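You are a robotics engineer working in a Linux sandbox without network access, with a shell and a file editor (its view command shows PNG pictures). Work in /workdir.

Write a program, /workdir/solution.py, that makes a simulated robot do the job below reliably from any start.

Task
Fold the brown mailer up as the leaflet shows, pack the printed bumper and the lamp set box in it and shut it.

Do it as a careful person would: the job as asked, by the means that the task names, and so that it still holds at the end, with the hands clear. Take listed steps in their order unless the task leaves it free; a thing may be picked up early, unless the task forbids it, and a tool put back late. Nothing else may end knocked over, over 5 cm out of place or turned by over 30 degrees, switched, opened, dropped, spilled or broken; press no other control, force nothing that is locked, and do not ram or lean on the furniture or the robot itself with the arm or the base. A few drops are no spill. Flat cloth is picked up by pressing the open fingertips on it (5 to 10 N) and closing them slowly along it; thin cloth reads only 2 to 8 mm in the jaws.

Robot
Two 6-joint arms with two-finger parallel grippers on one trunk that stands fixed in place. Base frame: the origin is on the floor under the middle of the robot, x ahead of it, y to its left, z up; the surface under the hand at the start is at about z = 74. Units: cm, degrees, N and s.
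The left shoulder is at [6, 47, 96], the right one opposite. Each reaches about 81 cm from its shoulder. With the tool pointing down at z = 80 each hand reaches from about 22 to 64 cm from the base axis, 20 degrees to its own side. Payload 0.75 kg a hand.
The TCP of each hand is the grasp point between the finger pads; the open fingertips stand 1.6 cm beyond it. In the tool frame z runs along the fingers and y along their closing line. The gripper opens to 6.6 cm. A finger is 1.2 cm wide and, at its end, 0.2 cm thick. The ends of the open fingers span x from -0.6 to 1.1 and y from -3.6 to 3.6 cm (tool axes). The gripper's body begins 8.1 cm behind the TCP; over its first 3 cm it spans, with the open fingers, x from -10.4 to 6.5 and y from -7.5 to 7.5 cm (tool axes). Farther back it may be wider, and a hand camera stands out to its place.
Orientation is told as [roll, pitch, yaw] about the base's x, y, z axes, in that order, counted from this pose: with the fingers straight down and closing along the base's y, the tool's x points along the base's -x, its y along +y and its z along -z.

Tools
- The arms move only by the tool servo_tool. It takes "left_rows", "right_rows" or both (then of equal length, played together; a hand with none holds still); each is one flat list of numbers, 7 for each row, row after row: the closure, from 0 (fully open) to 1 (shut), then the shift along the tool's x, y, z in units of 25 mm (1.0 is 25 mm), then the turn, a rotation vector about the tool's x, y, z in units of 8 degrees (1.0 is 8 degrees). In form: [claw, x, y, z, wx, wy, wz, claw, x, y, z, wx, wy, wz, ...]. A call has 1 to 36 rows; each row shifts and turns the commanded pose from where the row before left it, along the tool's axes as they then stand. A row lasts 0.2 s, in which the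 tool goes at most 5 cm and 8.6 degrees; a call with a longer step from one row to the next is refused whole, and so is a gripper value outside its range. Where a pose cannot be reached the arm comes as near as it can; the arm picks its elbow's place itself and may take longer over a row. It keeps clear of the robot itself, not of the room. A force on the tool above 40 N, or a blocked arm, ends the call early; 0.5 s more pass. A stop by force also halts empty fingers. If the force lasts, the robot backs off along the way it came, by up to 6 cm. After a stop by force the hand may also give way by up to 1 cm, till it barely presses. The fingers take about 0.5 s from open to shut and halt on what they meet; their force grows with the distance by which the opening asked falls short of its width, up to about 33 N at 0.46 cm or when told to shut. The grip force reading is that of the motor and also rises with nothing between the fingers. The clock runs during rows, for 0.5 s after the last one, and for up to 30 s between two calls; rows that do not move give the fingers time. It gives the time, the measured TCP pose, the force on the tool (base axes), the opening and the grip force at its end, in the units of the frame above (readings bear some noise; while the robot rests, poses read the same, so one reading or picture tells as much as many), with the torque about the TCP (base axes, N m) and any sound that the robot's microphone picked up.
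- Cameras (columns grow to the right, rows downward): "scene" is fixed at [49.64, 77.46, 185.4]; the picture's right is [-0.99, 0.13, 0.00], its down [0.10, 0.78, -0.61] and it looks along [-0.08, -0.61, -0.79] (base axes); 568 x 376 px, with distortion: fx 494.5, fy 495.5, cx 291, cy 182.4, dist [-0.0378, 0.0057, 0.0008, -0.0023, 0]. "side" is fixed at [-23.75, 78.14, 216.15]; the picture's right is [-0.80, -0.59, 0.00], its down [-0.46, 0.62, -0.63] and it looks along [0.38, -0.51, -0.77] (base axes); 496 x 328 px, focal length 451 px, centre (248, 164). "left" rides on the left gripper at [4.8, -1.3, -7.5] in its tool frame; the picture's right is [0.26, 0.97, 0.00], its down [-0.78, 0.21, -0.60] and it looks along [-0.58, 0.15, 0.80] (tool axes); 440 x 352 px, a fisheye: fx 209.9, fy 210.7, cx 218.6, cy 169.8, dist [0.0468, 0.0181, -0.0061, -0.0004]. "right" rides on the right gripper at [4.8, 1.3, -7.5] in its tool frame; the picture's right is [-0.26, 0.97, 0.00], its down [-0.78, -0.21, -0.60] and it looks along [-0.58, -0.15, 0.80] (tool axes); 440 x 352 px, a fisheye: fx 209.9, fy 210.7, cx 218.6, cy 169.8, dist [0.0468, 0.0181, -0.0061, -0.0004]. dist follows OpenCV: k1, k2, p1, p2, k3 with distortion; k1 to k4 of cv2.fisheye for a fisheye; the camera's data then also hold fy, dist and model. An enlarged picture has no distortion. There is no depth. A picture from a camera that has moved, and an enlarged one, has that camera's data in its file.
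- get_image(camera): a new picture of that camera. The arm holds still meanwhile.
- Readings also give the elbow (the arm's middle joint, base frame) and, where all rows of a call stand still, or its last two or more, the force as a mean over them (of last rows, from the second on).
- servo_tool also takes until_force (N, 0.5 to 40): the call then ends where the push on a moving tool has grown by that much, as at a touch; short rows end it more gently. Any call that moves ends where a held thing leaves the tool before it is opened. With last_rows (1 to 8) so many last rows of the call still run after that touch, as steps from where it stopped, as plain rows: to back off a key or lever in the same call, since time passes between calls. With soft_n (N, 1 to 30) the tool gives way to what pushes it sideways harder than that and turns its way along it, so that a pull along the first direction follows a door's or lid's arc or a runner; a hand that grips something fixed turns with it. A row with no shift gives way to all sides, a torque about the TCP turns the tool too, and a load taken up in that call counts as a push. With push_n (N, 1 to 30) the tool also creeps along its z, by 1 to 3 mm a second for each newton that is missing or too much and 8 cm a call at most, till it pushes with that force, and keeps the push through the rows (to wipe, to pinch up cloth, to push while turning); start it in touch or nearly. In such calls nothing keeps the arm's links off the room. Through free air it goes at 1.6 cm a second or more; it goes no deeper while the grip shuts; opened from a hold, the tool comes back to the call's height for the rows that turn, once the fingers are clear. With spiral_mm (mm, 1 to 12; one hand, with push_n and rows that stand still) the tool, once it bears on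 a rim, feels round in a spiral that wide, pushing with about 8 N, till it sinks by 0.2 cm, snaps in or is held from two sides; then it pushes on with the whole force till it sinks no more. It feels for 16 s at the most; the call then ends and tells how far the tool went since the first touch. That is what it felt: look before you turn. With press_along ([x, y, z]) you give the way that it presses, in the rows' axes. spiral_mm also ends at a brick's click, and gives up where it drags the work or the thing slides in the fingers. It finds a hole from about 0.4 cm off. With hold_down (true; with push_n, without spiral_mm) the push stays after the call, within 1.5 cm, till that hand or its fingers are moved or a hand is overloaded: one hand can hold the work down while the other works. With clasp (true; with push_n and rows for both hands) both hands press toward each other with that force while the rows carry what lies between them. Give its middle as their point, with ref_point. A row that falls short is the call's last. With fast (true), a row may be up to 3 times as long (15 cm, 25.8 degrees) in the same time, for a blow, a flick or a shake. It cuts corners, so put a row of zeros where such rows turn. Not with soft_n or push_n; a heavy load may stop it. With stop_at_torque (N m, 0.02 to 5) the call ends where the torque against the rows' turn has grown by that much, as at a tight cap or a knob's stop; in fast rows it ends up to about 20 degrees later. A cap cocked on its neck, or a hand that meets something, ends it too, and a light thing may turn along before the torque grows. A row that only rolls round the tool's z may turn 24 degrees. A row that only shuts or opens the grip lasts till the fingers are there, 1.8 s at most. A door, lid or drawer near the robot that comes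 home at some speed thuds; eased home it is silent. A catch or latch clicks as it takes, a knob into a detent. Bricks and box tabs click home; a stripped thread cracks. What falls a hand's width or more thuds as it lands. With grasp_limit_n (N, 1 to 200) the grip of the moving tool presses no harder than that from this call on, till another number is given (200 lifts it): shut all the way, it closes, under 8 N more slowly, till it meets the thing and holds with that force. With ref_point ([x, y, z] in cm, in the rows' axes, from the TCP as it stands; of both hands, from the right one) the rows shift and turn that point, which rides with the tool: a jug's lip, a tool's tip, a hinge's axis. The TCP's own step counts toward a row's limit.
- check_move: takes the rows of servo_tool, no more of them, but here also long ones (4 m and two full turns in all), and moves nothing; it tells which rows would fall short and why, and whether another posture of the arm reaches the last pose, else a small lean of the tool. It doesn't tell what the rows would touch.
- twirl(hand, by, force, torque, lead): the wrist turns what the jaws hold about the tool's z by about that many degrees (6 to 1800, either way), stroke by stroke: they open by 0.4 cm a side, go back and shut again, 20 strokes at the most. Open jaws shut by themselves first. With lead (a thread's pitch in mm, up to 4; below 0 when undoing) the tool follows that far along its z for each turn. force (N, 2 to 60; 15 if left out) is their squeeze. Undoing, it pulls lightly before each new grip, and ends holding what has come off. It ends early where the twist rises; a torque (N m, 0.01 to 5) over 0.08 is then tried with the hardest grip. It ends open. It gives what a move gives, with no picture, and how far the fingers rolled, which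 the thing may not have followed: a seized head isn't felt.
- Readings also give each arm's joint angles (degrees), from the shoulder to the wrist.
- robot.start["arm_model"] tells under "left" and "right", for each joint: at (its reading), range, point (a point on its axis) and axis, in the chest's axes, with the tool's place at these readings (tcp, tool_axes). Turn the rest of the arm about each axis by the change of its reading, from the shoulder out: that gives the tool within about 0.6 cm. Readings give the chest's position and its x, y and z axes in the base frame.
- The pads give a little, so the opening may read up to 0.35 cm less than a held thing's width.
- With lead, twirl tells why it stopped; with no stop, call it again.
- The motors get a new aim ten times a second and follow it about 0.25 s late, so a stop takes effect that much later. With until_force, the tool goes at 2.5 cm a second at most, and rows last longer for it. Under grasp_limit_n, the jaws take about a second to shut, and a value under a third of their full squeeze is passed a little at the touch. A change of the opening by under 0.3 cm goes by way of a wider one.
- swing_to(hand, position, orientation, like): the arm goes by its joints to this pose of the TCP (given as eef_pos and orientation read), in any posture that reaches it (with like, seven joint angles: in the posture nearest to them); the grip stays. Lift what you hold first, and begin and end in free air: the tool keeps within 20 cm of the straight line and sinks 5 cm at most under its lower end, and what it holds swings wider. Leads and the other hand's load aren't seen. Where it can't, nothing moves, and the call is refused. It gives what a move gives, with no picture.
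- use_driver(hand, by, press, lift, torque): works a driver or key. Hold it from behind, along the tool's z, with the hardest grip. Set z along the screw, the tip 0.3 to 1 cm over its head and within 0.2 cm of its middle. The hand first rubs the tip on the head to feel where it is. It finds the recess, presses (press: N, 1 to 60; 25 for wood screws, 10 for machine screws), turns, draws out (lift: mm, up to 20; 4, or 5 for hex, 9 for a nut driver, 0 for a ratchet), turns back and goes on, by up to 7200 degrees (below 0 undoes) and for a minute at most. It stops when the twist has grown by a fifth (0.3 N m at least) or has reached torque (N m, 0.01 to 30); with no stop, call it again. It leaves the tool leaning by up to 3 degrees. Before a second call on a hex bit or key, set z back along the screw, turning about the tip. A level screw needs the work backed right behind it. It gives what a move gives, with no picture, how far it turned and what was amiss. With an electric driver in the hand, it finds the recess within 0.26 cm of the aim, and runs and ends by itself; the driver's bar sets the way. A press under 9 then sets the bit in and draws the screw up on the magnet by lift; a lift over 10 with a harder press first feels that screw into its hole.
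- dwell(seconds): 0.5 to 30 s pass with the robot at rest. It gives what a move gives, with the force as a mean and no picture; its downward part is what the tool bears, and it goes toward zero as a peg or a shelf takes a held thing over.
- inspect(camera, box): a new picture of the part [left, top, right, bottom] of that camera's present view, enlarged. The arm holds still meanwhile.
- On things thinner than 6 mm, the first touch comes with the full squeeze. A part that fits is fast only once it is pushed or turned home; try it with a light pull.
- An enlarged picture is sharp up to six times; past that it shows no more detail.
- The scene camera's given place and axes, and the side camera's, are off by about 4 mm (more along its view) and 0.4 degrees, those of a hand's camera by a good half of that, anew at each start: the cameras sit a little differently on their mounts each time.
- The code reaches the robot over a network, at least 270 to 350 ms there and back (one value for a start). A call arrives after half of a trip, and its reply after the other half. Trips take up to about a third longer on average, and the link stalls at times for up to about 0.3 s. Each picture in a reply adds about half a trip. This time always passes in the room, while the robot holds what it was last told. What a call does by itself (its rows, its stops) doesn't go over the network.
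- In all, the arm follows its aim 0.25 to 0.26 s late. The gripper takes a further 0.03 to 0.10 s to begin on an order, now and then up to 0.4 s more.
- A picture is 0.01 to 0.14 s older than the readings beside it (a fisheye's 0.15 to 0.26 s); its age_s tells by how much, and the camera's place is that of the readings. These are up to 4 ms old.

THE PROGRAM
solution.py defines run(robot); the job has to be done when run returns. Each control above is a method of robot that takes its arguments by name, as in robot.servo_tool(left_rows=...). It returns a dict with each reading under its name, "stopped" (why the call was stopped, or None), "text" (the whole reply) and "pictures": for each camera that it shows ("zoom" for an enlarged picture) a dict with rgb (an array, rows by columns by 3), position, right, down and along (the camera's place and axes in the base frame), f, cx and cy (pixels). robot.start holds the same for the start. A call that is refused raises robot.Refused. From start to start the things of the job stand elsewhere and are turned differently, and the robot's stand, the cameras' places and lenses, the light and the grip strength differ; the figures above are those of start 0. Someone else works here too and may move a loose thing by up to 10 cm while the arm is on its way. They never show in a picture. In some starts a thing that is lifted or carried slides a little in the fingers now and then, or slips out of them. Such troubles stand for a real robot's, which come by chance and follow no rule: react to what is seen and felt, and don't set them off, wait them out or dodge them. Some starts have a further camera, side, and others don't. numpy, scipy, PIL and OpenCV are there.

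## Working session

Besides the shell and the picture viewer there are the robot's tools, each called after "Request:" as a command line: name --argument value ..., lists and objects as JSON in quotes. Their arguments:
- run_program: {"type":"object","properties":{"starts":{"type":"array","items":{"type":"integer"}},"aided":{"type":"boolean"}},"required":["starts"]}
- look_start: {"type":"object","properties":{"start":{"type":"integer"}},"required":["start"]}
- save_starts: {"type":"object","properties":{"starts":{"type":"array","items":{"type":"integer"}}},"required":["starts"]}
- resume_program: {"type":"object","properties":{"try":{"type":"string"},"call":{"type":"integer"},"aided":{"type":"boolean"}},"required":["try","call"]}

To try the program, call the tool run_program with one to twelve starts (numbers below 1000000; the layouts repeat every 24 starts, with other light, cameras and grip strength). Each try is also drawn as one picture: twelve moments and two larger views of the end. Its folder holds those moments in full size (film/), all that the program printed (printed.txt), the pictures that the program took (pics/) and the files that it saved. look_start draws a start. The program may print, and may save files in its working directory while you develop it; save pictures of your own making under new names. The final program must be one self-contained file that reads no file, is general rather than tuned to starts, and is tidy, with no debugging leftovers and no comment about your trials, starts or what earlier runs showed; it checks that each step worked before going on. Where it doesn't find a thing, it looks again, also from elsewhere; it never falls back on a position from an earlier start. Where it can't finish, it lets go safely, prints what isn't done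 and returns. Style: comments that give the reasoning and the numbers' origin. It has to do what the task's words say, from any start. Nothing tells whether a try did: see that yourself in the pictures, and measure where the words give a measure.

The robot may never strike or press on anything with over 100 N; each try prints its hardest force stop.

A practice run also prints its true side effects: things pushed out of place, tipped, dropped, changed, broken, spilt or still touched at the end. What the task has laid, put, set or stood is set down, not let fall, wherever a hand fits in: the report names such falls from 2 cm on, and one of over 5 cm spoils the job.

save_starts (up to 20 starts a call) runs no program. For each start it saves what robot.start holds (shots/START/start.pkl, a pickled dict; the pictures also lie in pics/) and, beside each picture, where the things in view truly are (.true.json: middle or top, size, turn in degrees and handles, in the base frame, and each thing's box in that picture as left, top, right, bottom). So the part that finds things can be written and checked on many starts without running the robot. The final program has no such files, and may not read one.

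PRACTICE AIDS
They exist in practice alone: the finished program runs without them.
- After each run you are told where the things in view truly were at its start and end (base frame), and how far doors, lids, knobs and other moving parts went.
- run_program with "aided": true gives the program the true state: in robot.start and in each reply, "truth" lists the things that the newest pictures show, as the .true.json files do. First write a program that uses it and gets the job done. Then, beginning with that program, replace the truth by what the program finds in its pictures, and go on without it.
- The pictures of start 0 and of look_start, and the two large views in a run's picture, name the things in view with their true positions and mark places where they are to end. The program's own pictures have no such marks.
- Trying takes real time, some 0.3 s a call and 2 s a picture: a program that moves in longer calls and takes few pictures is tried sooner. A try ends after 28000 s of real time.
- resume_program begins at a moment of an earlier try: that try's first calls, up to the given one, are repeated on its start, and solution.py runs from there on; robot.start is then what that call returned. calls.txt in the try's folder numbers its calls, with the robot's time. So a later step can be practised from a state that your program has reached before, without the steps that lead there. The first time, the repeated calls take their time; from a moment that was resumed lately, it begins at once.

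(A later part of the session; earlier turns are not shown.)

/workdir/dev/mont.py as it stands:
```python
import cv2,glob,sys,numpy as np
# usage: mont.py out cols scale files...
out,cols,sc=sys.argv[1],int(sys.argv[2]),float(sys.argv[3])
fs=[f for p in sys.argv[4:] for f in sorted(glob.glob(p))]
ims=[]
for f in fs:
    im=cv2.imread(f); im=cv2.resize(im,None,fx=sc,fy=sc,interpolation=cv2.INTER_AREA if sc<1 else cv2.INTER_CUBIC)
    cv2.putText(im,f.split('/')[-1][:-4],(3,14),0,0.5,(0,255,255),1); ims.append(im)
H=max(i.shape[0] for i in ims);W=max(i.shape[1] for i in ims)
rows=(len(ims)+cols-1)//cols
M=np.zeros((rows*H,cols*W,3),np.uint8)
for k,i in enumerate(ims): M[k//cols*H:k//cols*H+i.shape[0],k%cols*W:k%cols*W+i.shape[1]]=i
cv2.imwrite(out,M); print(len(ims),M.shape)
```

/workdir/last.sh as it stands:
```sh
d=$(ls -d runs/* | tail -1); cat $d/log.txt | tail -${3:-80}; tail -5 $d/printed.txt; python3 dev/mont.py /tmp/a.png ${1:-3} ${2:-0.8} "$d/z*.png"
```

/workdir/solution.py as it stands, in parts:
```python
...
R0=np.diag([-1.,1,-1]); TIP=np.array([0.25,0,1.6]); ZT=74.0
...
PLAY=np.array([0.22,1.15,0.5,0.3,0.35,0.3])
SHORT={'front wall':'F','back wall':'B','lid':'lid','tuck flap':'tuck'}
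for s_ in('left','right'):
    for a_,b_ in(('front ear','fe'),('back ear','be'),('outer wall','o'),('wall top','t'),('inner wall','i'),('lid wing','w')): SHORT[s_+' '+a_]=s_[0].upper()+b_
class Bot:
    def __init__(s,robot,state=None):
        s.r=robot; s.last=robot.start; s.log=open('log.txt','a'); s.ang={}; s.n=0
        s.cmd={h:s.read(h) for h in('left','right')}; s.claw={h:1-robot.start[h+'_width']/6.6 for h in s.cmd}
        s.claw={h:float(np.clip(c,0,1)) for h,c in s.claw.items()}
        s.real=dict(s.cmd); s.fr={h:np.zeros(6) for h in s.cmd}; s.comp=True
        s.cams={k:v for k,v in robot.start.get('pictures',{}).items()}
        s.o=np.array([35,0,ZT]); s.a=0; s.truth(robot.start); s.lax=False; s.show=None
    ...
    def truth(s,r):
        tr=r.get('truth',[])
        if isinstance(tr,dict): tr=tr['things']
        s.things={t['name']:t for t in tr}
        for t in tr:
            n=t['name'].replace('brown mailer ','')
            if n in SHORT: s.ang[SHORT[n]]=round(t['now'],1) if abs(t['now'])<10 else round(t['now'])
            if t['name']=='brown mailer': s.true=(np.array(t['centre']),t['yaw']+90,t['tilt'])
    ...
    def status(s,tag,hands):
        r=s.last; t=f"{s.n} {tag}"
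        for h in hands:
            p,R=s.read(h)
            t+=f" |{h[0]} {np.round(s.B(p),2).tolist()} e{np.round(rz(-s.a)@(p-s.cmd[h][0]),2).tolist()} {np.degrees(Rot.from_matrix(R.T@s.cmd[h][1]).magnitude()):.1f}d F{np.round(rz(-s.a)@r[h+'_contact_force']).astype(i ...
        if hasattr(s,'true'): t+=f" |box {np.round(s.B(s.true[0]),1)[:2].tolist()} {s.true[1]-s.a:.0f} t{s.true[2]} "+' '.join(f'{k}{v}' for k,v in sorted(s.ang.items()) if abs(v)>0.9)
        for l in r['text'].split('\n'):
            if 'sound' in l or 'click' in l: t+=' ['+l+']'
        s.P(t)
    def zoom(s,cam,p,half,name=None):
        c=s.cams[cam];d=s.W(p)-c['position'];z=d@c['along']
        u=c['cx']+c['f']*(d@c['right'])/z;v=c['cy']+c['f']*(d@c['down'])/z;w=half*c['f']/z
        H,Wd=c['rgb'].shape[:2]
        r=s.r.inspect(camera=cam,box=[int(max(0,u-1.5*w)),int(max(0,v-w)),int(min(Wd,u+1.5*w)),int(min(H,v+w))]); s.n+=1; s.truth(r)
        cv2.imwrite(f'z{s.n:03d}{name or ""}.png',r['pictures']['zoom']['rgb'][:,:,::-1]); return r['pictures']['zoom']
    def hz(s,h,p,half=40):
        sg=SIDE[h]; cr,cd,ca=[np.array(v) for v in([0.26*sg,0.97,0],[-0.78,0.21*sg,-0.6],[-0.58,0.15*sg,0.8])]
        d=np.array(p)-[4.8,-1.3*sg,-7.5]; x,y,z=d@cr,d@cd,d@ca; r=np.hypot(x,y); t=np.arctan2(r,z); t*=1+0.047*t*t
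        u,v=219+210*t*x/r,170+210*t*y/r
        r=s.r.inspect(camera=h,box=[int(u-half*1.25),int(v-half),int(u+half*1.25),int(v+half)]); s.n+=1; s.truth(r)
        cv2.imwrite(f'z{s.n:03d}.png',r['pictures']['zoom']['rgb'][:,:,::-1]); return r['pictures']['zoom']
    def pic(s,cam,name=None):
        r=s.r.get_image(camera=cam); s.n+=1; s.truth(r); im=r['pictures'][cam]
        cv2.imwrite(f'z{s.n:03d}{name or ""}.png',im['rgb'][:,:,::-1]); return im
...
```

View /tmp/a.png

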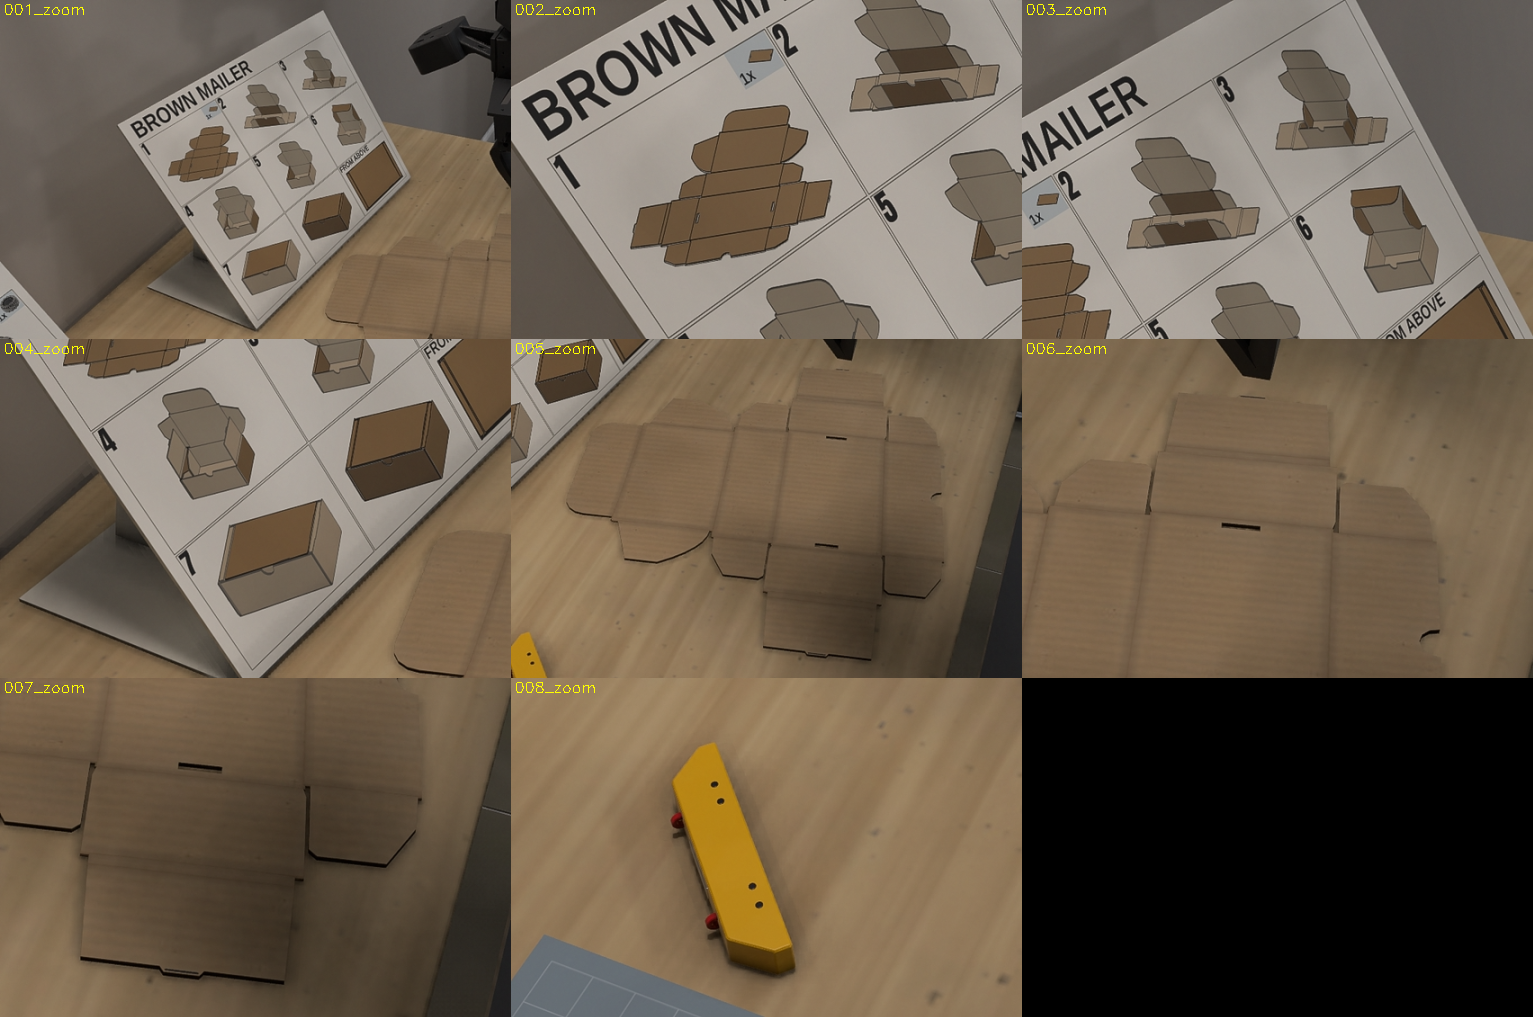

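View /tmp/b.png

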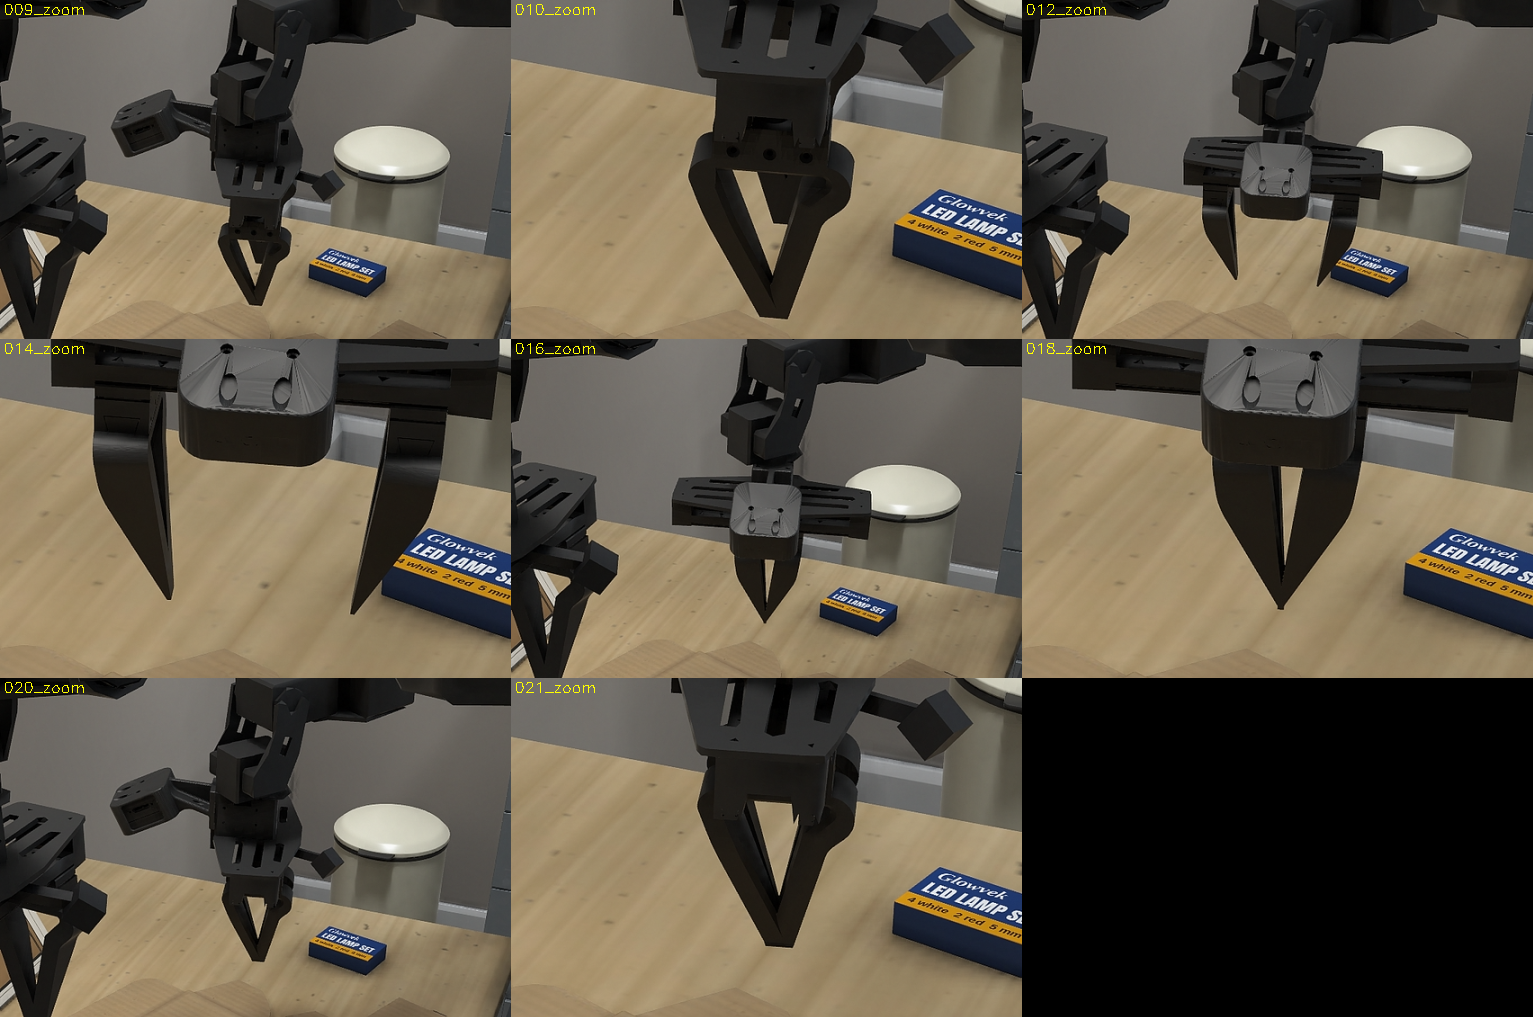

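```bash
cd /workdir; mkdir -p src; cat > src/a_core.py <<'EOF'
import numpy as np
import cv2
from scipy.spatial.transform import Rotation as Rot

SIDE = {'left': 1, 'right': -1}
OTHER = {'left': 'right', 'right': 'left'}
TABLE = 74.0
OPEN = 6.6
DOWN = np.diag([-1., 1., -1.])
TIP = np.array([0.25, 0., 1.6])
UPPER, FORE, HAND = 30.59, 30.0, 19.97
PLAY = np.array([0.22, 1.15, 0.5, 0.3, 0.35, 0.3])
SAG = np.array([0., -0.2, 0., 0., 0., 0.])


def rot(axes, angles):
    return Rot.from_euler(axes, angles, degrees=True).as_matrix()


def unit(v):
    return np.asarray(v, float) / np.linalg.norm(v)


def angle_of(R):
    return np.degrees(Rot.from_matrix(R).magnitude())


def polar(r, deg):
    return r * np.cos(np.radians(deg)), r * np.sin(np.radians(deg))


def ik(hand, tip, R):
    s = SIDE[hand]
    w = tip - R @ TIP - HAND * R[:, 2] - [6., 47. * s, 96.]
    azimuth, far = np.arctan2(w[1], w[0]), np.linalg.norm(w)
    d = min(far, UPPER + FORE - 1e-3)
    line = np.arctan2(np.hypot(w[0], w[1]), w[2])
    upper = line - np.arccos((UPPER**2 + d**2 - FORE**2) / (2 * UPPER * d))
    fore = line + np.arccos((FORE**2 + d**2 - UPPER**2) / (2 * FORE * d))
    wrist = Rot.from_matrix(Rot.from_euler('ZY', [azimuth, fore]).as_matrix().T @ R).as_euler('ZYZ', degrees=True)
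    shoulder = np.degrees(upper) - 11.31
    return np.array([-s * np.degrees(azimuth), shoulder, np.degrees(fore) - shoulder, -s * wrist[0], wrist[1], -s * wrist[2]]), far


def fk(hand, q):
    s = SIDE[hand]
    azimuth, upper, fore = np.radians([-s * q[0], q[1] + 11.31, q[1] + q[2]])
    out = UPPER * np.sin(upper) + FORE * np.sin(fore)
    wrist = np.array([6 + out * np.cos(azimuth), 47 * s + out * np.sin(azimuth), 96 + UPPER * np.cos(upper) + FORE * np.cos(fore)])
    R = Rot.from_euler('ZY', [azimuth, fore]).as_matrix() @ rot('ZYZ', [-s * q[3], q[4], -s * q[5]])
    return wrist + HAND * R[:, 2] + R @ TIP, R


def attitude(hand, heading, back, out, roll):
    s = SIDE[hand]
    return rot('ZYX', [heading, back, -s * out]) @ rot('Z', s * roll) @ DOWN


def P(x, y, z, back=0., out=0., roll=0., gap=OPEN, jaw=0):
    """Way point in the mailer's frame, written for the left hand (the right one mirrors y)."""
    return np.array([x, y, z, back, out, roll, gap, jaw], float)


class Arms:
    def __init__(self, robot):
        self.robot, self.reply = robot, robot.start
        self.origin, self.heading = np.array([35., 0., TABLE]), 0.
        self.goal, self.sent, self.slack, self.trim = {}, {}, {}, {}
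        for hand in SIDE:
            self.goal[hand] = np.r_[np.zeros(7), self.reply[hand + '_width']]
            self.trim[hand] = np.zeros(3)
            self.restart(hand)

    def call(self, name, **args):
        self.reply = getattr(self.robot, name)(**args)
        return self.reply

    def read(self, hand):
        R = rot('xyz', self.reply[hand + '_orientation']) @ DOWN
        return np.array(self.reply[hand + '_eef_pos']) + R @ TIP, R

    def restart(self, hand):
        tip, R = self.sent[hand] = self.read(hand)
        s, g = SIDE[hand], self.goal[hand]
        back, out, roll = Rot.from_matrix(rot('Z', -g[3]) @ R @ DOWN).as_euler('YXZ', degrees=True)
        self.goal[hand] = np.r_[tip, g[3], back, -s * out, (s * roll - g[6] + 180) % 360 - 180 + g[6], g[7]]
        self.slack[hand] = np.zeros(6)

    def world(self, p):
        return self.origin + rot('Z', self.heading) @ np.asarray(p, float)

    def local(self, p):
        return rot('Z', -self.heading) @ (np.asarray(p, float) - self.origin)

    def resolve(self, hand, p):
        s = SIDE[hand]
        R = attitude(hand, self.heading, *p[3:6])
        tip = self.world([p[0], s * p[1], p[2]]) - s * p[7] * p[6] / 2 * R[:, 1]
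        return np.r_[tip, self.heading, p[3:7]]

    def pose(self, hand, g):
        return g[:3], attitude(hand, *g[3:7])

    def move(self, paths, speed=12., turn=40., **options):
        legs = max(len(p) for p in paths.values())
        steps = {h: [] for h in paths}
        at = {h: self.goal[h] for h in paths}
        for i in range(legs):
            to = {h: self.resolve(h, p[min(i, len(p) - 1)]) for h, p in paths.items()}
            n = int(np.ceil(max(max(np.linalg.norm((to[h] - at[h])[:3]) / speed, np.linalg.norm((to[h] - at[h])[3:7]) / turn,
                                    abs(to[h][7] - at[h][7]) / 10, 0.2) for h in paths) / 0.2 - 1e-6))
            for h in paths:
                steps[h] += [at[h] + (to[h] - at[h]) * (j + 1) / n for j in range(n)]
            at = to
        return self.follow(steps, **options)

    def follow(self, steps, **options):
        rows = {h: [] for h in steps}
        joints = {h: ik(h, *self.pose(h, self.goal[h]))[0] for h in steps}
        for i in range(len(next(iter(steps.values())))):
            aim = {}
            for h in steps:
                tip, R = self.pose(h, steps[h][i])
                q = ik(h, tip + self.trim[h], R)[0]
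                q0 = ik(h, tip, R)[0]
                self.slack[h] = np.clip(self.slack[h] + (q0 - joints[h]) / 0.08, -1, 1)
                joints[h], aim[h] = q0, fk(h, q + self.slack[h] * PLAY + SAG)
            n = int(np.ceil(max(max(np.linalg.norm(aim[h][0] - self.sent[h][0]) / 4.6, angle_of(self.sent[h][1].T @ aim[h][1]) / 8.4, 1) for h in steps)))
            for h in steps:
                (p0, R0), (p1, R1) = self.sent[h], aim[h]
                twist = Rot.from_matrix(R0.T @ R1).as_rotvec() / n
                for j in range(1, n + 1):
                    p, R = self.sent[h]
                    pn, Rn = p0 + (p1 - p0) * j / n, R0 @ Rot.from_rotvec(twist * j).as_matrix()
                    shift = R.T @ (pn - Rn @ TIP - p + R @ TIP)
                    rows[h].append([float(np.clip(1 - steps[h][i][7] / OPEN, 0, 1)), *(shift / 2.5), *(np.degrees(twist) / 8)])
                    self.sent[h] = pn, Rn
                self.goal[h] = steps[h][i]
        for i in range(0, len(next(iter(rows.values()))), 36):
            reply = self.call('servo_tool', **{h + '_rows': [float(v) for row in rows[h][i:i + 36] for v in row] for h in rows}, **options)
            if reply['stopped'] or 'short' in reply['text']:
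                for h in SIDE:
                    self.restart(h)
                return False
        return True

    def press(self, hand, newton, rows=8):
        along = self.sent[hand][1].T @ [0., 0., -1.]
        claw = float(np.clip(1 - self.goal[hand][7] / OPEN, 0, 1))
        reply = self.call('servo_tool', **{hand + '_rows': [claw, 0, 0, 0, 0, 0, 0] * rows}, push_n=newton,
                          press_along=[float(v) for v in along], hold_down=True)
        return not reply['stopped']

    def wait(self, seconds):
        self.call('dwell', seconds=seconds)

    def settle(self, hand):
        """In free air: take the gap between reading and goal as an error in the command last sent."""
        tip, R = self.read(hand)
        goal_tip, goal_R = self.pose(hand, self.goal[hand])
        p, Rs = self.sent[hand]
        self.sent[hand] = p + tip - goal_tip, R @ goal_R.T @ Rs
EOF
cat > dev/devlib.py <<'EOF'


# ---------------------------------------------------------------- dev only
from scipy.spatial import cKDTree
import sys
SHORT={'front wall':'F','back wall':'B','lid':'lid','tuck flap':'tuck'}
for s_ in('left','right'):
    for a_,b_ in(('front ear','fe'),('back ear','be'),('outer wall','o'),('wall top','t'),('inner wall','i'),('lid wing','w')): SHORT[s_+' '+a_]=s_[0].upper()+b_
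def _grid(xs,ys,ds,st=1.2):
    g=[np.linspace(a,b,max(2,int(np.ceil(abs(b-a)/st))+1)) for a,b in(xs,ys,ds)]
    G=np.stack(np.meshgrid(*g,indexing='ij'),-1); m=np.ones(G.shape[:3],bool); m[1:-1,1:-1,1:-1]=0
    return G[m]*[1,1,-1]
BODYP={'rail':np.r_[_grid((-2.2,2.0),(-7.5,7.5),(9,11.5)),_grid((-3.3,3.3),(-3.5,3.5),(9,11.5))],'cam':_grid((4.1,6.5),(-2.5,2.5),(8.7,11)),
       'big':np.r_[_grid((-10.9,-6.5),(-2.5,2.5),(10.5,15.5)),_grid((-6.5,-3),(-2,2),(13,15.5))],'wrist':_grid((-3,3),(-3,3),(11.5,23),1.5)}
def hand_pts(h,tip,R,gap):
    o={k:tip+v@R.T for k,v in BODYP.items()}
    f=[(x,s*(gap/2+y),-d) for d in np.arange(3,9.1,1) for s in(1,-1) for x in np.linspace(-min(3,.55+.38*d),min(3,.55+.28*d),4) for y in(.087*d,min(2.6,.2+.43*d))]
    o['fing']=tip+np.array(f)@R.T
    q,_=ik(h,tip,R); az,up=np.radians([-SIDE[h]*q[0],q[1]+11.31]); E=np.array([6,47*SIDE[h],96])+UPPER*np.array([np.sin(up)*np.cos(az),np.sin(up)*np.sin(az),np.cos(up)])
    W=tip-R@TIP-HAND*R[:,2]; u=unit(W-E); a=unit(np.cross(u,[0,0,1])); c=np.cross(u,a)
    o['arm']=np.array([E+(W-E)*t+2.8*(a*np.cos(k)+c*np.sin(k)) for t in np.linspace(0,1,12) for k in np.arange(6)*1.047])
    return o
def panel_pts(A):
    g=lambda k:A.get(k,0.)
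    def rect(T,x0,x1,y0,y1,keep=None):
        p=_grid((x0,x1),(y0,y1),(0,0),0.9)
        if keep: p=p[keep(p)]
        return p@T[0].T+T[1]
    def hinge(T,ax,pt,a):
        R=Rot.from_rotvec(np.radians(a)*np.array(ax,float)).as_matrix(); pt=np.array(pt,float); return T[0]@R,T[0]@(pt-R@pt)+T[1]
    I=(np.eye(3),np.array([0,0,.15])); F=hinge(I,(0,1,0),(-5.15,0,0),g('F')); B=hinge(I,(0,-1,0),(5.15,0,0),g('B')); L=hinge(B,(0,-1,0),(10.93,0,0),g('lid')); K=hinge(L,(0,-1,0),(20.9,0,0),g('tuck'))
    o={'F':rect(F,-10.92,-5.15,-8.5,8.5),'B':rect(B,5.15,10.93,-8.5,8.5),'lid':rect(L,10.93,20.9,-7.7,7.7),'tuck':rect(K,20.9,26,-7.5,7.5)}
    for n,s in(('L',1),('R',-1)):
        o[n+'fe']=rect(hinge(F,(s,0,0),(0,8.5*s,0),g(n+'fe')),-10.7,-5.5,8.5*s,13*s); o[n+'be']=rect(hinge(B,(s,0,0),(0,8.5*s,0),g(n+'be')),5.5,10.7,8.5*s,13*s)
        o[n+'w']=rect(hinge(L,(s,0,0),(0,7.7*s,0),g(n+'w')),11.2,20.5,7.7*s,12*s,lambda p:abs(p[:,1])-7.7<(p[:,0]-11)*.9)
        O=hinge(I,(s,0,0),(0,8.82*s,0),g(n+'o')); T=hinge(O,(s,0,0),(0,14.63*s,0),g(n+'t')); N=hinge(T,(s,0,0),(0,15.31*s,0),g(n+'i'))
        o[n+'o']=rect(O,-5.15,5.15,8.82*s,14.63*s); o[n+'i']=rect(N,-4.9,4.9,15.31*s,20.9*s)
    return o
class Dev:
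    """mixin: logs, truth, clearance"""
    def __init__(s,robot):
        s.log=open('log.txt','a'); s.ang={}; s.n=0; s.true=None; s.items={}; s.tag=''; s.quiet=False; s.warn=[]; s.shown={}
        s.cams=dict(robot.start.get('pictures',{})); super().__init__(robot); s.take(robot.start)
    def L(s,*a): print(*a,file=s.log,flush=True)
    def take(s,r):
        tr=r.get('truth',[])
        if isinstance(tr,dict): tr=tr['things']
        for t in tr:
            n=t['name'].replace('brown mailer ','')
            if n in SHORT: s.ang[SHORT[n]]=t['now']
            elif t['name']=='brown mailer': s.true=(np.array(t['centre']),(t['yaw']+90+180)%360-180,t['tilt'])
            else: s.items[n]=t
    def sync(s):
        if s.true is not None: s.origin=np.r_[s.true[0][:2],TABLE]; s.heading=s.true[1]
    def call(s,name,**k):
        r=super().call(name,**k); s.n+=1; s.take(r)
        if r.get('stopped') or 'short' in r.get('text',''): s.L('   STOP',s.n,r.get('stopped'),[l[:200] for l in r['text'].split('\n') if 'short' in l])
        for l in r.get('text','').split('\n'):
            if 'sound' in l or 'click' in l: s.L('   SOUND',s.n,l[:100])
        return r
    def follow(s,steps,tag='',**k):
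        w=[]; N=len(next(iter(steps.values()))); hh=(99,''); tb=(99,'')
        for h in steps:
            Q=[ik(h,*s.pose(h,g)) for g in steps[h]]; q=np.array([x[0] for x in Q]); d=max(x[1] for x in Q)
            if d>59.8 or abs(q[:,5]).max()>168 or abs(q[:,3]).max()>168 or q[:,1].max()>68 or q[:,4].min()<8 or q[:,4].max()>122 or q[:,2].max()>165: w.append(f'IK {h[0]} d{d:.1f} {q.min(0).round().astype(int).tolist()} {q.max(0).round().astype(int).tolist()}')
        for i in sorted(set(range(0,N,2))|{N-1}):
            Pn={}
            for h in SIDE:
                g=steps[h][i] if h in steps else s.goal[h]; Pn[h]=hand_pts(h,*s.pose(h,g),g[7])
            nm={h:np.concatenate([[k_]*len(v) for k_,v in Pn[h].items()]) for h in SIDE}; A={h:np.vstack(list(Pn[h].values())) for h in SIDE}
            d,j=cKDTree(A['left']).query(A['right'],distance_upper_bound=4); m=d.argmin()
            if d[m]<hh[0]: hh=(d[m],f"{nm['left'][j[m]]}/{nm['right'][m]}@{i}/{N}")
            for h in steps:
                m=A[h][:,2].argmin()
                if nm[h][m]!='fing' and A[h][m,2]-TABLE<tb[0]: tb=(A[h][m,2]-TABLE,h[0]+nm[h][m])
        if hh[0]<2.2: w.append(f'HH {hh[0]:.1f} {hh[1]}')
        if tb[0]<1.5: w.append(f'TB {tb[0]:.1f} {tb[1]}')
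        ok=super().follow(steps,**k)
        if s.true is not None:
            pp=panel_pts(s.ang); Rb=rot('Z',s.true[1]); ob=np.r_[s.true[0][:2],TABLE]
            for h in SIDE:
                for k_,v in hand_pts(h,*s.read(h),s.goal[h][7]).items():
                    if k_=='fing': continue
                    t=cKDTree((v-ob)@Rb); d=min((t.query(p,distance_upper_bound=3)[0].min(),n) for n,p in pp.items())
                    if d[0]<1.0: w.append(f'{h[0]}{k_}~{d[1]} {d[0]:.1f}')
        if tag or w or not ok: s.status(tag,list(steps),w)
        return ok
    def status(s,tag,hands=(),w=()):
        r=s.reply; t=f"{s.n} {tag}"; f=lambda v,n=1:','.join(f'{x:.{n}f}' for x in v)
        for h in hands:
            p,R=s.read(h); Z=rot('Z',-s.heading)
            t+=f" |{h[0]} {f(s.local(p))} e{f(Z@(p-s.goal[h][:3]))} F{f(Z@r[h+'_contact_force'],0)} w{r[h+'_width']:.1f}"
        if s.true is not None:
            t+=f" |box {f(s.local(s.true[0])[:2])} {s.true[1]-s.heading:.0f}"+(f" t{s.true[2]}" if s.true[2] else '')
            t+=''.join(f' {k}{v:.0f}' for k,v in sorted(s.ang.items()) if abs(v-s.shown.get(k,0))>1.4)
            s.shown.update({k:v for k,v in s.ang.items() if abs(v-s.shown.get(k,0))>1.4})
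        s.L(t+(' !! '+'; '.join(w) if w else ''))
    def state(s): s.L('   STATE',' '.join(f'{k}{v:.0f}' for k,v in sorted(s.ang.items()) if abs(v)>.9),s.true)
    def zoom(s,cam,p,half):
        if cam not in s.cams: return
        c=s.cams[cam];d=s.world(p)-c['position'];z=d@c['along']
        u=c['cx']+c['f']*(d@c['right'])/z;v=c['cy']+c['f']*(d@c['down'])/z;w=half*c['f']/z
        H,Wd=c['rgb'].shape[:2]
        r=s.call('inspect',camera=cam,box=[int(max(0,u-1.5*w)),int(max(0,v-w)),int(min(Wd,u+1.5*w)),int(min(H,v+w))])
        cv2.imwrite(f'z{s.n:03d}.png',r['pictures']['zoom']['rgb'][:,:,::-1])
    def pic(s,cam):
        r=s.call('get_image',camera=cam); cv2.imwrite(f'z{s.n:03d}.png',r['pictures'][cam]['rgb'][:,:,::-1])
EOF
cat > dev/mock.py <<'EOF'
# kinematic stand-in: python3 dev/mock.py [start]  (runs solution.py, perfect arms, box fixed)
import sys,os,pickle,json,glob,numpy as np
from scipy.spatial.transform import Rotation as Rot
n=sys.argv[1] if len(sys.argv)>1 else '6'
st=pickle.load(open(f'/workdir/shots/{n}/start.pkl','rb')); D=np.diag([-1.,1,-1])
class M:
    Refused=RuntimeError
    def __init__(s):
        s.start=st; s.r={k:v for k,v in st.items() if k!='pictures'}; s.r['truth']=[{'name':'brown mailer','centre':[float(os.environ.get('CX',36)),0,74.1],'yaw':-90,'tilt':0}]; st['truth']=s.r['truth']; s.r['text']=''; s.r['stopped']=None; s.t=0
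    def servo_tool(s,**k):
        for h in('left','right'):
            if h+'_rows' not in k: continue
            p=np.array(s.r[h+'_eef_pos'],float); R=Rot.from_euler('xyz',s.r[h+'_orientation'],degrees=True).as_matrix()@D
            rows=np.array(k[h+'_rows']).reshape(-1,7); assert len(rows)<=36
            for w in rows:
                assert np.linalg.norm(w[1:4])<=2.0 and np.linalg.norm(w[4:])<=1.075,w
                p=p+R@w[1:4]*2.5; R=R@Rot.from_rotvec(np.radians(w[4:]*8)).as_matrix()
            s.r[h+'_eef_pos']=p; s.r[h+'_orientation']=Rot.from_matrix(R@D).as_euler('xyz',degrees=True); s.r[h+'_width']=6.6*(1-w[0])
        return dict(s.r)
    def dwell(s,**k): return dict(s.r)
    def swing_to(s,hand,position,orientation,**k): s.r[hand+'_eef_pos']=position; s.r[hand+'_orientation']=orientation; return dict(s.r)
    def get_image(s,camera): return dict(s.r,pictures=st['pictures'])
    def inspect(s,camera,box): return dict(s.r,pictures={'zoom':st['pictures']['scene']})
src=open('/workdir/solution.py').read(); os.makedirs('/tmp/mock',exist_ok=True); os.chdir('/tmp/mock')
for f in glob.glob('*'): os.remove(f)
g={}; exec(compile(src,'solution.py','exec'),g); g['run'](M())
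for l in open('log.txt'):
    if '!!' in l: print(l.split('|')[0],l.split('!!')[1],end='')
EOF
cat > mk.sh <<'EOF'
cat src/a_core.py dev/devlib.py "$@" > solution.py
EOF
cat > dev/f1.py <<'EOF'
class Bot(Dev,Arms): pass
def hold(b,h,x,y,out=15,roll=0,back=0,gap=0,n=15):
    o=(back,out,roll,gap)
    b.move({h:[P(x,y,8,*o)]},20); b.move({h:[P(x,y,1.5,*o)]},12); b.move({h:[P(x,y,0.3,*o)]},3)
    b.press(h,n); b.status('held',[h]); b.sync()
def unhold(b,h,x,y,out=15,roll=0,back=0,gap=0,z=9):
    b.move({h:[P(x,y,z,back,out,roll,gap)]},12,tag='unhold'); b.settle(h)
def ear_lift(b,h,e):
    # e=-1 front, +1 back
    X=8.6*e; bk=10*e
    F=lambda y,z,out=8,gap=OPEN:P(X,y,z,bk,out,0,gap,1)
    b.move({h:[F(14.2,8)]},20); b.move({h:[F(14.2,1.2)]},10,tag='above'); b.move({h:[F(14.2,0.05)]},2,tag='touch')
    b.move({h:[F(11.5,0.1)]},3,tag='preload')
    b.move({h:[F(8.5+polar(4.5,f)[0]-d,0.2+polar(4.5,f)[1]) for f,d in((15,1.5),(30,1.2),(45,0.7))]},4,tag='lift')
    b.move({h:[F(12.8,3.0),F(12.3,1.3,15),F(10.5,1.9,20),F(9.6,2.2,20),F(9.6,2.2,20,0.3),F(9.45,2.2,20,0)]},6,tag='pinch')
    path=[]
    for th in range(5,61,5):
        u,z=rot('Z',th)[:2,:2]@[abs(X)-5.15,2.05]
        path.append(P(e*(5.15+u),9.45,z+0.15,bk-e*th*0.75,20,0,0))
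    for i in range(0,12,3): b.move({h:path[i:i+3]},5,tag='raise')
    p=path[-1].copy(); p[6]=2.5; q=p.copy(); q[:3]+=[-e*1,3,6]
    b.move({h:[p,q]},8,tag='free')
def run(robot):
    b=Bot(robot); b.sync()
    b.move({'left':[P(-8,16,14)],'right':[P(-3,6,14,0,15,0,0)]},20)
    hold(b,'right',-3,4)
    ear_lift(b,'left',-1); b.pic('left'); b.zoom('scene',(0,0,3),16)
    unhold(b,'right',-3,4); b.sync()
    hold(b,'right',3,4,back=-10)
    ear_lift(b,'left',1); b.pic('left'); b.zoom('scene',(0,0,3),16)
    unhold(b,'right',3,4,back=-10); b.state()
EOF
sh mk.sh dev/f1.py; python3 dev/mock.py
```

```text
(no output)
```

```bash
cd /workdir; sed -i "s/hold(b,'right',3,4,back=-10)/hold(b,'right',3,4,roll=-180)/; s/unhold(b,'right',3,4,back=-10)/unhold(b,'right',3,4,roll=-180)/" dev/f1.py; sed -i "s/unhold(b,'right',-3,4); b.sync()/unhold(b,'right',-3,4); b.sync(); b.move({'left':[P(0,16,12)],'right':[P(0,10,14,0,15,-180,0)]},20)/" dev/f1.py; sh mk.sh dev/f1.py; python3 dev/mock.py; tail -3 /tmp/mock/log.txt
```

```text
35 free |l 4.2,12.8,11.0 e0.1,0.3,0.8 F0,0,1 w2.5 |box 0.0,0.0 0
38 unhold |r 3.0,-4.1,9.0 e-0.0,-0.1,-0.0 F-0,-0,-0 w0.0 |box 0.0,0.0 0
   STATE  (array([36. ,  0. , 74.1]), 0, 0)
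```

Request:
run_program --starts '[6]' --aided true

```text
start 6: the program ran to its end; ended at 65 s after 38 calls; force stops 0; side effects: none; picture: runs/033_start6/film.png
truly, at the start (base frame, cm): brown mailer middle [37.9, 1.3, 74.1], turned -96.0 degrees; printed bumper middle [34.1, 37.4, 74.8], turned 142.0 degrees; brown mailer inside top [38.3, 1.2, 74.3], turned -96.0 degrees; lamp set box middle [33.4, -26.6, 74.9], turned -78.0 degrees; brown mailer right wall top middle [36.3, -13.6, 74.1], turned to -0.0 degrees (shut 90.0, open 0.0); brown mailer right outer wall middle [36.7, -10.4, 74.1], turned to -0.0 degrees (shut 90.0, open 0.0); brown mailer right inner wall middle [36.0, -16.7, 74.1], turned to -0.0 degrees (shut 90.0, open 0.0); brown mailer right front ear middle [28.9, -8.6, 74.1], turned to -0.0 degrees (shut 90.0, open 0.0); brown mailer left front ear middle [31.1, 12.8, 74.1], turned to -0.0 degrees (shut 90.0, open 0.0); brown mailer left wall top middle [39.4, 16.2, 74.1], turned to -0.0 degrees (shut 90.0, open 0.0); brown mailer left outer wall middle [39.1, 13.0, 74.1], turned to -0.0 degrees (shut 90.0, open 0.0); brown mailer left inner wall middle [39.7, 19.3, 74.1], turned to -0.0 degrees (shut 90.0, open 0.0); brown mailer right back ear middle [44.6, -10.2, 74.1], turned to 0.0 degrees (shut 90.0, open 0.0); brown mailer front wall middle [29.9, 2.1, 74.1], turned to 0.0 degrees (shut 90.0, open 0.0); brown mailer left back ear middle [46.9, 11.2, 74.1], turned to 0.0 degrees (shut 90.0, open 0.0); brown mailer back wall middle [45.9, 0.5, 74.1], turned to -0.0 degrees (shut 90.0, open 0.0)
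truly, at the end (base frame, cm): brown mailer middle [38.3, 2.0, 74.2], turned -96.0 degrees; printed bumper middle [34.1, 37.4, 74.8], turned 142.0 degrees; brown mailer inside top [38.7, 2.0, 74.3], turned -96.0 degrees; lamp set box middle [33.4, -26.6, 74.9], turned -78.0 degrees; brown mailer left back ear middle [47.3, 11.9, 74.2], turned to 0.7 degrees (shut 90.0, open 0.0); brown mailer left outer wall middle [39.5, 13.7, 74.2], turned to -0.0 degrees (shut 90.0, open 0.0); brown mailer left wall top middle [39.8, 16.9, 74.2], turned to 0.0 degrees (shut 90.0, open 0.0); brown mailer right outer wall middle [37.2, -9.7, 74.2], turned to 0.0 degrees (shut 90.0, open 0.0); brown mailer back wall middle [46.4, 1.2, 74.2], turned to 0.0 degrees (shut 90.0, open 0.0); brown mailer left inner wall middle [40.2, 20.1, 74.2], turned to 0.0 degrees (shut 90.0, open 0.0); brown mailer right back ear middle [45.1, -9.5, 74.2], turned to 0.0 degrees (shut 90.0, open 0.0); brown mailer left lid wing middle [55.2, 10.2, 74.2], turned to 0.0 degrees (shut 90.0, open 0.0); brown mailer right wall top middle [36.8, -12.9, 74.2], turned to -0.0 degrees (shut 90.0, open 0.0); brown mailer left front ear middle [31.6, 13.5, 74.5], turned to 9.0 degrees (shut 90.0, open 0.0); brown mailer front wall middle [30.4, 2.8, 74.2], turned to 0.1 degrees (shut 90.0, open 0.0); brown mailer right front ear middle [29.4, -7.9, 74.2], turned to 0.0 degrees (shut 90.0, open 0.0)
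truly, parts that move: brown mailer right wall top turns from 90 (shut) to 0 (open) degrees: -0 at the start, -0 to -0 on the way, -0 at the end; brown mailer right outer wall turns from 90 (shut) to 0 (open) degrees: -0 at the start, -0 to 0.1 on the way, 0 at the end; brown mailer right inner wall turns from 90 (shut) to 0 (open) degrees: -0 at the start, -0 to -0 on the way, -0 at the end; brown mailer right front ear turns from 90 (shut) to 0 (open) degrees: -0 at the start, -0 to -0 on the way, 0 at the end; brown mailer left front ear turns from 90 (shut) to 0 (open) degrees: -0 at the start, -0 to 9 on the way, 9 at the end; brown mailer left wall top turns from 90 (shut) to 0 (open) degrees: -0 at the start, -0 to -0 on the way, 0 at the end; brown mailer left outer wall turns from 90 (shut) to 0 (open) degrees: -0 at the start, -0 to -0 on the way, -0 at the end; brown mailer left inner wall turns from 90 (shut) to 0 (open) degrees: -0 at the start, -0 to -0 on the way, 0 at the end
```

```bash
cd /workdir; sh last.sh 2 1
```

```text
5 held |r -3.1,-3.8,0.5 e-0.1,0.2,0.2 F-8,-15,19 w0.0 |box 0.1,0.2 0
7 above |l -8.7,11.2,1.6 e0.0,0.2,-0.1 F1,-2,5 w6.6 |box -0.0,0.1 0
8 touch |l -8.7,11.2,0.6 e-0.0,0.2,0.1 F-1,3,13 w6.6 |box -0.0,0.1 0
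9 preload |l -8.3,9.7,0.5 e0.4,1.4,-0.0 F-10,25,17 w6.6 |box -0.0,0.1 0
10 lift |l -8.8,7.8,3.8 e-0.1,0.1,0.0 F-0,-1,-7 w6.6 |box -0.0,0.2 0 Lfe9
11 pinch |l -8.6,9.6,2.1 e0.0,0.2,-0.1 F-0,1,-1 w0.0 |box 0.1,0.2 0
12 raise |l -8.0,9.5,2.9 e-0.1,0.0,-0.1 F-9,7,4 w0.0 |box 0.1,0.2 0
13 raise |l -7.1,9.4,3.5 e-0.0,-0.0,-0.1 F-10,6,4 w0.0 |box 0.1,0.2 0
14 raise |l -6.2,9.5,3.9 e-0.1,0.0,-0.1 F-13,7,4 w0.0 |box 0.1,0.2 0
15 raise |l -5.1,9.5,4.0 e-0.0,0.0,-0.1 F-13,7,4 w0.0 |box 0.1,0.3 0
16 free |l -4.3,12.5,9.9 e-0.2,0.0,-0.3 F11,-6,-7 w2.5 |box 0.1,0.3 0
19 unhold |r -3.2,-4.1,8.0 e-0.2,-0.1,-1.0 F0,-1,-9 w0.0 |box -0.0,0.1 0
24 held |r 2.9,-3.6,0.5 e-0.1,0.4,0.2 F-10,-15,19 w0.0 |box 0.2,0.4 0
26 above |l 8.5,11.2,1.3 e-0.2,0.3,-0.3 F3,-2,3 w6.4 |box 0.1,0.0 0
27 touch |l 8.5,11.2,0.5 e-0.2,0.3,0.0 F-23,14,13 w6.5 |box 0.1,0.0 0
28 preload |l 9.4,9.7,0.5 e0.7,1.5,-0.0 F-21,22,9 w6.5 |box 0.1,0.1 0
29 lift |l 8.5,7.8,3.1 e-0.2,0.1,-0.7 F1,0,-8 w6.4 |box 0.2,0.1 0
30 pinch |l 8.4,9.4,1.4 e-0.2,-0.0,-0.8 F19,-9,-6 w0.0 |box 0.2,0.1 0
31 raise |l 7.8,9.5,2.4 e-0.2,0.0,-0.6 F18,-9,-7 w0.0 |box 0.2,0.1 0
32 raise |l 6.9,9.5,3.2 e-0.3,0.0,-0.4 F14,-8,-6 w0.0 |box 0.2,0.1 0
33 raise |l 5.9,9.5,3.7 e-0.3,0.1,-0.3 F13,-8,-8 w0.0 |box 0.2,0.1 0
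   STOP 34 None ["left hand out of reach, approached as far as the arm can: row 3 (row 3: the arm can't take that pose from this posture; short by 0.3 cm and 3.0 degrees)"]
34 raise |l 5.2,9.5,3.9 e0.0,0.0,0.0 F10,-7,-8 w0.0 |box 0.2,0.1 0 !! IK l d41.4 [42, 31, 105, -110, 4, 25] [45, 32, 111, 6, 9, 142]
   STOP 35 None ["left hand out of reach, approached as far as the arm can: row 1 (row 1: the arm can't take that pose from this posture; short by 0.7 cm and 2.0 degrees)"]
35 free |l 5.2,9.3,4.4 e0.0,0.0,0.0 F9,-7,-8 w1.2 |box 0.2,0.2 0 !! IK l d39.5 [42, 19, 110, -110, 3, 56] [45, 31, 117, -28, 5, 142]
38 unhold |r 2.9,-4.7,6.4 e-0.1,-0.7,-2.6 F-1,-0,-8 w0.0 |box 0.1,0.0 0
   STATE Lfe9 (array([38.3,  2. , 74.2]), -6.0, 0)
4 (754, 1136, 3)
```

```bash
cd /workdir; cat > dev/f0.py <<'EOF'
import pickle
class Bot(Dev,Arms): pass
def run(robot):
    b=Bot(robot); b.sync(); out=[]
    b.origin=np.array([35,0,TABLE]); b.heading=0
    b.move({'left':[P(-5,30,30)],'right':[P(-5,30,30)]},20); b.sync()
    for cam in('scene','side'):
        if cam not in b.cams: continue
        for p in((-6,10,0),(-6,-10,0),(6,10,0),(6,-10,0),(18,6,0),(18,-6,0),(0,18,0),(0,-18,0)):
            b.zoom(cam,p,9); out.append((cam,p,b.reply['pictures']['zoom']))
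    pickle.dump((b.origin,b.heading,out),open('zooms.pkl','wb'))
EOF
sh mk.sh dev/f0.py
```

```text
(no output)
```

Request:
run_program --starts '[7]' --aided true

```text
start 7: the program ran to its end; ended at 10 s after 17 calls; force stops 0; side effects: none; picture: runs/034_start7/film.png
truly, at the start (base frame, cm): brown mailer middle [35.4, 0.2, 74.1], turned -77.0 degrees; printed bumper middle [50.4, 33.4, 74.8], turned 136.0 degrees; brown mailer inside top [35.8, 0.2, 74.3], turned -77.0 degrees; lamp set box middle [35.5, -34.4, 74.9], turned -30.0 degrees; brown mailer left wall top middle [32.1, 14.8, 74.1], turned to -0.0 degrees (shut 90.0, open 0.0); brown mailer left inner wall middle [31.4, 17.8, 74.1], turned to -0.0 degrees (shut 90.0, open 0.0); brown mailer left outer wall middle [32.8, 11.6, 74.1], turned to -0.0 degrees (shut 90.0, open 0.0); brown mailer left front ear middle [25.3, 8.8, 74.1], turned to -0.0 degrees (shut 90.0, open 0.0); brown mailer left back ear middle [40.7, 12.4, 74.1], turned to 0.0 degrees (shut 90.0, open 0.0); brown mailer right front ear middle [30.1, -12.1, 74.1], turned to -0.0 degrees (shut 90.0, open 0.0); brown mailer right wall top middle [38.8, -14.4, 74.1], turned to -0.0 degrees (shut 90.0, open 0.0); brown mailer right outer wall middle [38.1, -11.3, 74.1], turned to -0.0 degrees (shut 90.0, open 0.0); brown mailer right inner wall middle [39.5, -17.5, 74.1], turned to -0.0 degrees (shut 90.0, open 0.0); brown mailer left lid wing middle [48.8, 13.3, 74.1], turned to 0.0 degrees (shut 90.0, open 0.0); brown mailer front wall middle [27.6, -1.6, 74.1], turned to 0.0 degrees (shut 90.0, open 0.0); brown mailer back wall middle [43.3, 2.0, 74.1], turned to -0.0 degrees (shut 90.0, open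 0.0)
truly, at the end (base frame, cm): brown mailer middle [35.4, 0.2, 74.1], turned -77.0 degrees; printed bumper middle [50.4, 33.4, 74.8], turned 136.0 degrees; brown mailer inside top [35.8, 0.2, 74.3], turned -77.0 degrees; lamp set box middle [35.5, -34.4, 74.9], turned -30.0 degrees; brown mailer left inner wall middle [31.4, 17.8, 74.1], turned to -0.0 degrees (shut 90.0, open 0.0); brown mailer left wall top middle [32.1, 14.8, 74.1], turned to -0.0 degrees (shut 90.0, open 0.0); brown mailer right inner wall middle [39.5, -17.5, 74.1], turned to -0.0 degrees (shut 90.0, open 0.0); beadlock ring middle [35.5, 47.5, 74.3], turned -90.0 degrees; brown mailer right front ear middle [30.1, -12.1, 74.1], turned to -0.0 degrees (shut 90.0, open 0.0); brown mailer right wall top middle [38.8, -14.4, 74.1], turned to -0.0 degrees (shut 90.0, open 0.0); brown mailer left outer wall middle [32.8, 11.6, 74.1], turned to -0.0 degrees (shut 90.0, open 0.0); centre cap middle [27.5, 49.5, 74.5], turned -90.0 degrees; brown mailer right outer wall middle [38.1, -11.3, 74.1], turned to -0.0 degrees (shut 90.0, open 0.0); brown mailer left back ear middle [40.7, 12.4, 74.1], turned to 0.0 degrees (shut 90.0, open 0.0); front rim half middle [45.0, 47.5, 75.3], turned -75.0 degrees; brown mailer left front ear middle [25.3, 8.8, 74.1], turned to -0.0 degrees (shut 90.0, open 0.0)
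truly, parts that move: brown mailer left wall top turns from 90 (shut) to 0 (open) degrees: -0 at the start, -0 to -0 on the way, -0 at the end; brown mailer left inner wall turns from 90 (shut) to 0 (open) degrees: -0 at the start, -0 to -0 on the way, -0 at the end; brown mailer left outer wall turns from 90 (shut) to 0 (open) degrees: -0 at the start, -0 to -0 on the way, -0 at the end; brown mailer left front ear turns from 90 (shut) to 0 (open) degrees: -0 at the start, -0 to -0 on the way, -0 at the end; brown mailer left back ear turns from 90 (shut) to 0 (open) degrees: 0 at the start, 0 to 0 on the way, 0 at the end; brown mailer right front ear turns from 90 (shut) to 0 (open) degrees: -0 at the start, -0 to -0 on the way, -0 at the end; brown mailer right wall top turns from 90 (shut) to 0 (open) degrees: -0 at the start, -0 to -0 on the way, -0 at the end; brown mailer right outer wall turns from 90 (shut) to 0 (open) degrees: -0 at the start, -0 to -0 on the way, -0 at the end
```

```bash
cd /workdir; cat > dev/rect.py <<'EOF'
import pickle,sys,numpy as np,cv2
from scipy.spatial.transform import Rotation as Rot
o,a,Z=pickle.load(open(sys.argv[1],'rb')); R=Rot.from_euler('z',a,degrees=True).as_matrix(); S=36
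for cam in('scene','side'):
    X,Y=np.meshgrid(np.arange(-13,28,1/S),np.arange(23,-23,-1/S)); Pw=np.stack([X,Y,0*X+.3],-1)@R.T+o
    im=np.zeros(X.shape+(3,),np.uint8); best=np.full(X.shape,1e9)
    for c_,p,c in Z:
        if c_!=cam: continue
        d=Pw-c['position']; z=d@c['along']; u=c['cx']+c['f']*(d@c['right'])/z; v=c['cy']+c['f']*(d@c['down'])/z
        H,W=c['rgb'].shape[:2]; s=np.maximum(abs(u/W-.5),abs(v/H-.5)); m=(s<best)&(s<.495)
        im[m]=cv2.remap(c['rgb'],u.astype('f4'),v.astype('f4'),cv2.INTER_CUBIC)[m]; best[m]=s[m]
    print(cam,np.round((np.array(c['position'])-o)@R,1))
    cv2.imwrite(f'/tmp/rect_{cam}.png',im[:,:,::-1])
EOF
python3 dev/rect.py runs/034_start7/zooms.pkl; python3 -c "
import cv2,numpy as np
im=cv2.imread('/tmp/rect_scene.png').astype(float); im=np.clip((im-40)*1.9,0,255).astype('u1'); S=36
for x in range(-12,28,2): cv2.line(im,((x+13)*S,0),((x+13)*S,12),(0,0,255),1); cv2.putText(im,str(x),((x+13)*S+2,24),0,.45,(0,0,255),1)
for y in range(-22,23,2): cv2.line(im,(0,(23-y)*S),(12,(23-y)*S),(0,0,255),1); cv2.putText(im,str(y),(14,(23-y)*S+4),0,.45,(0,0,255),1)
cv2.imwrite('/tmp/a.png',im)"
```

```text
scene [  3.4 -65.9  79.2]
side [  3.4 -65.9  79.2]
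```

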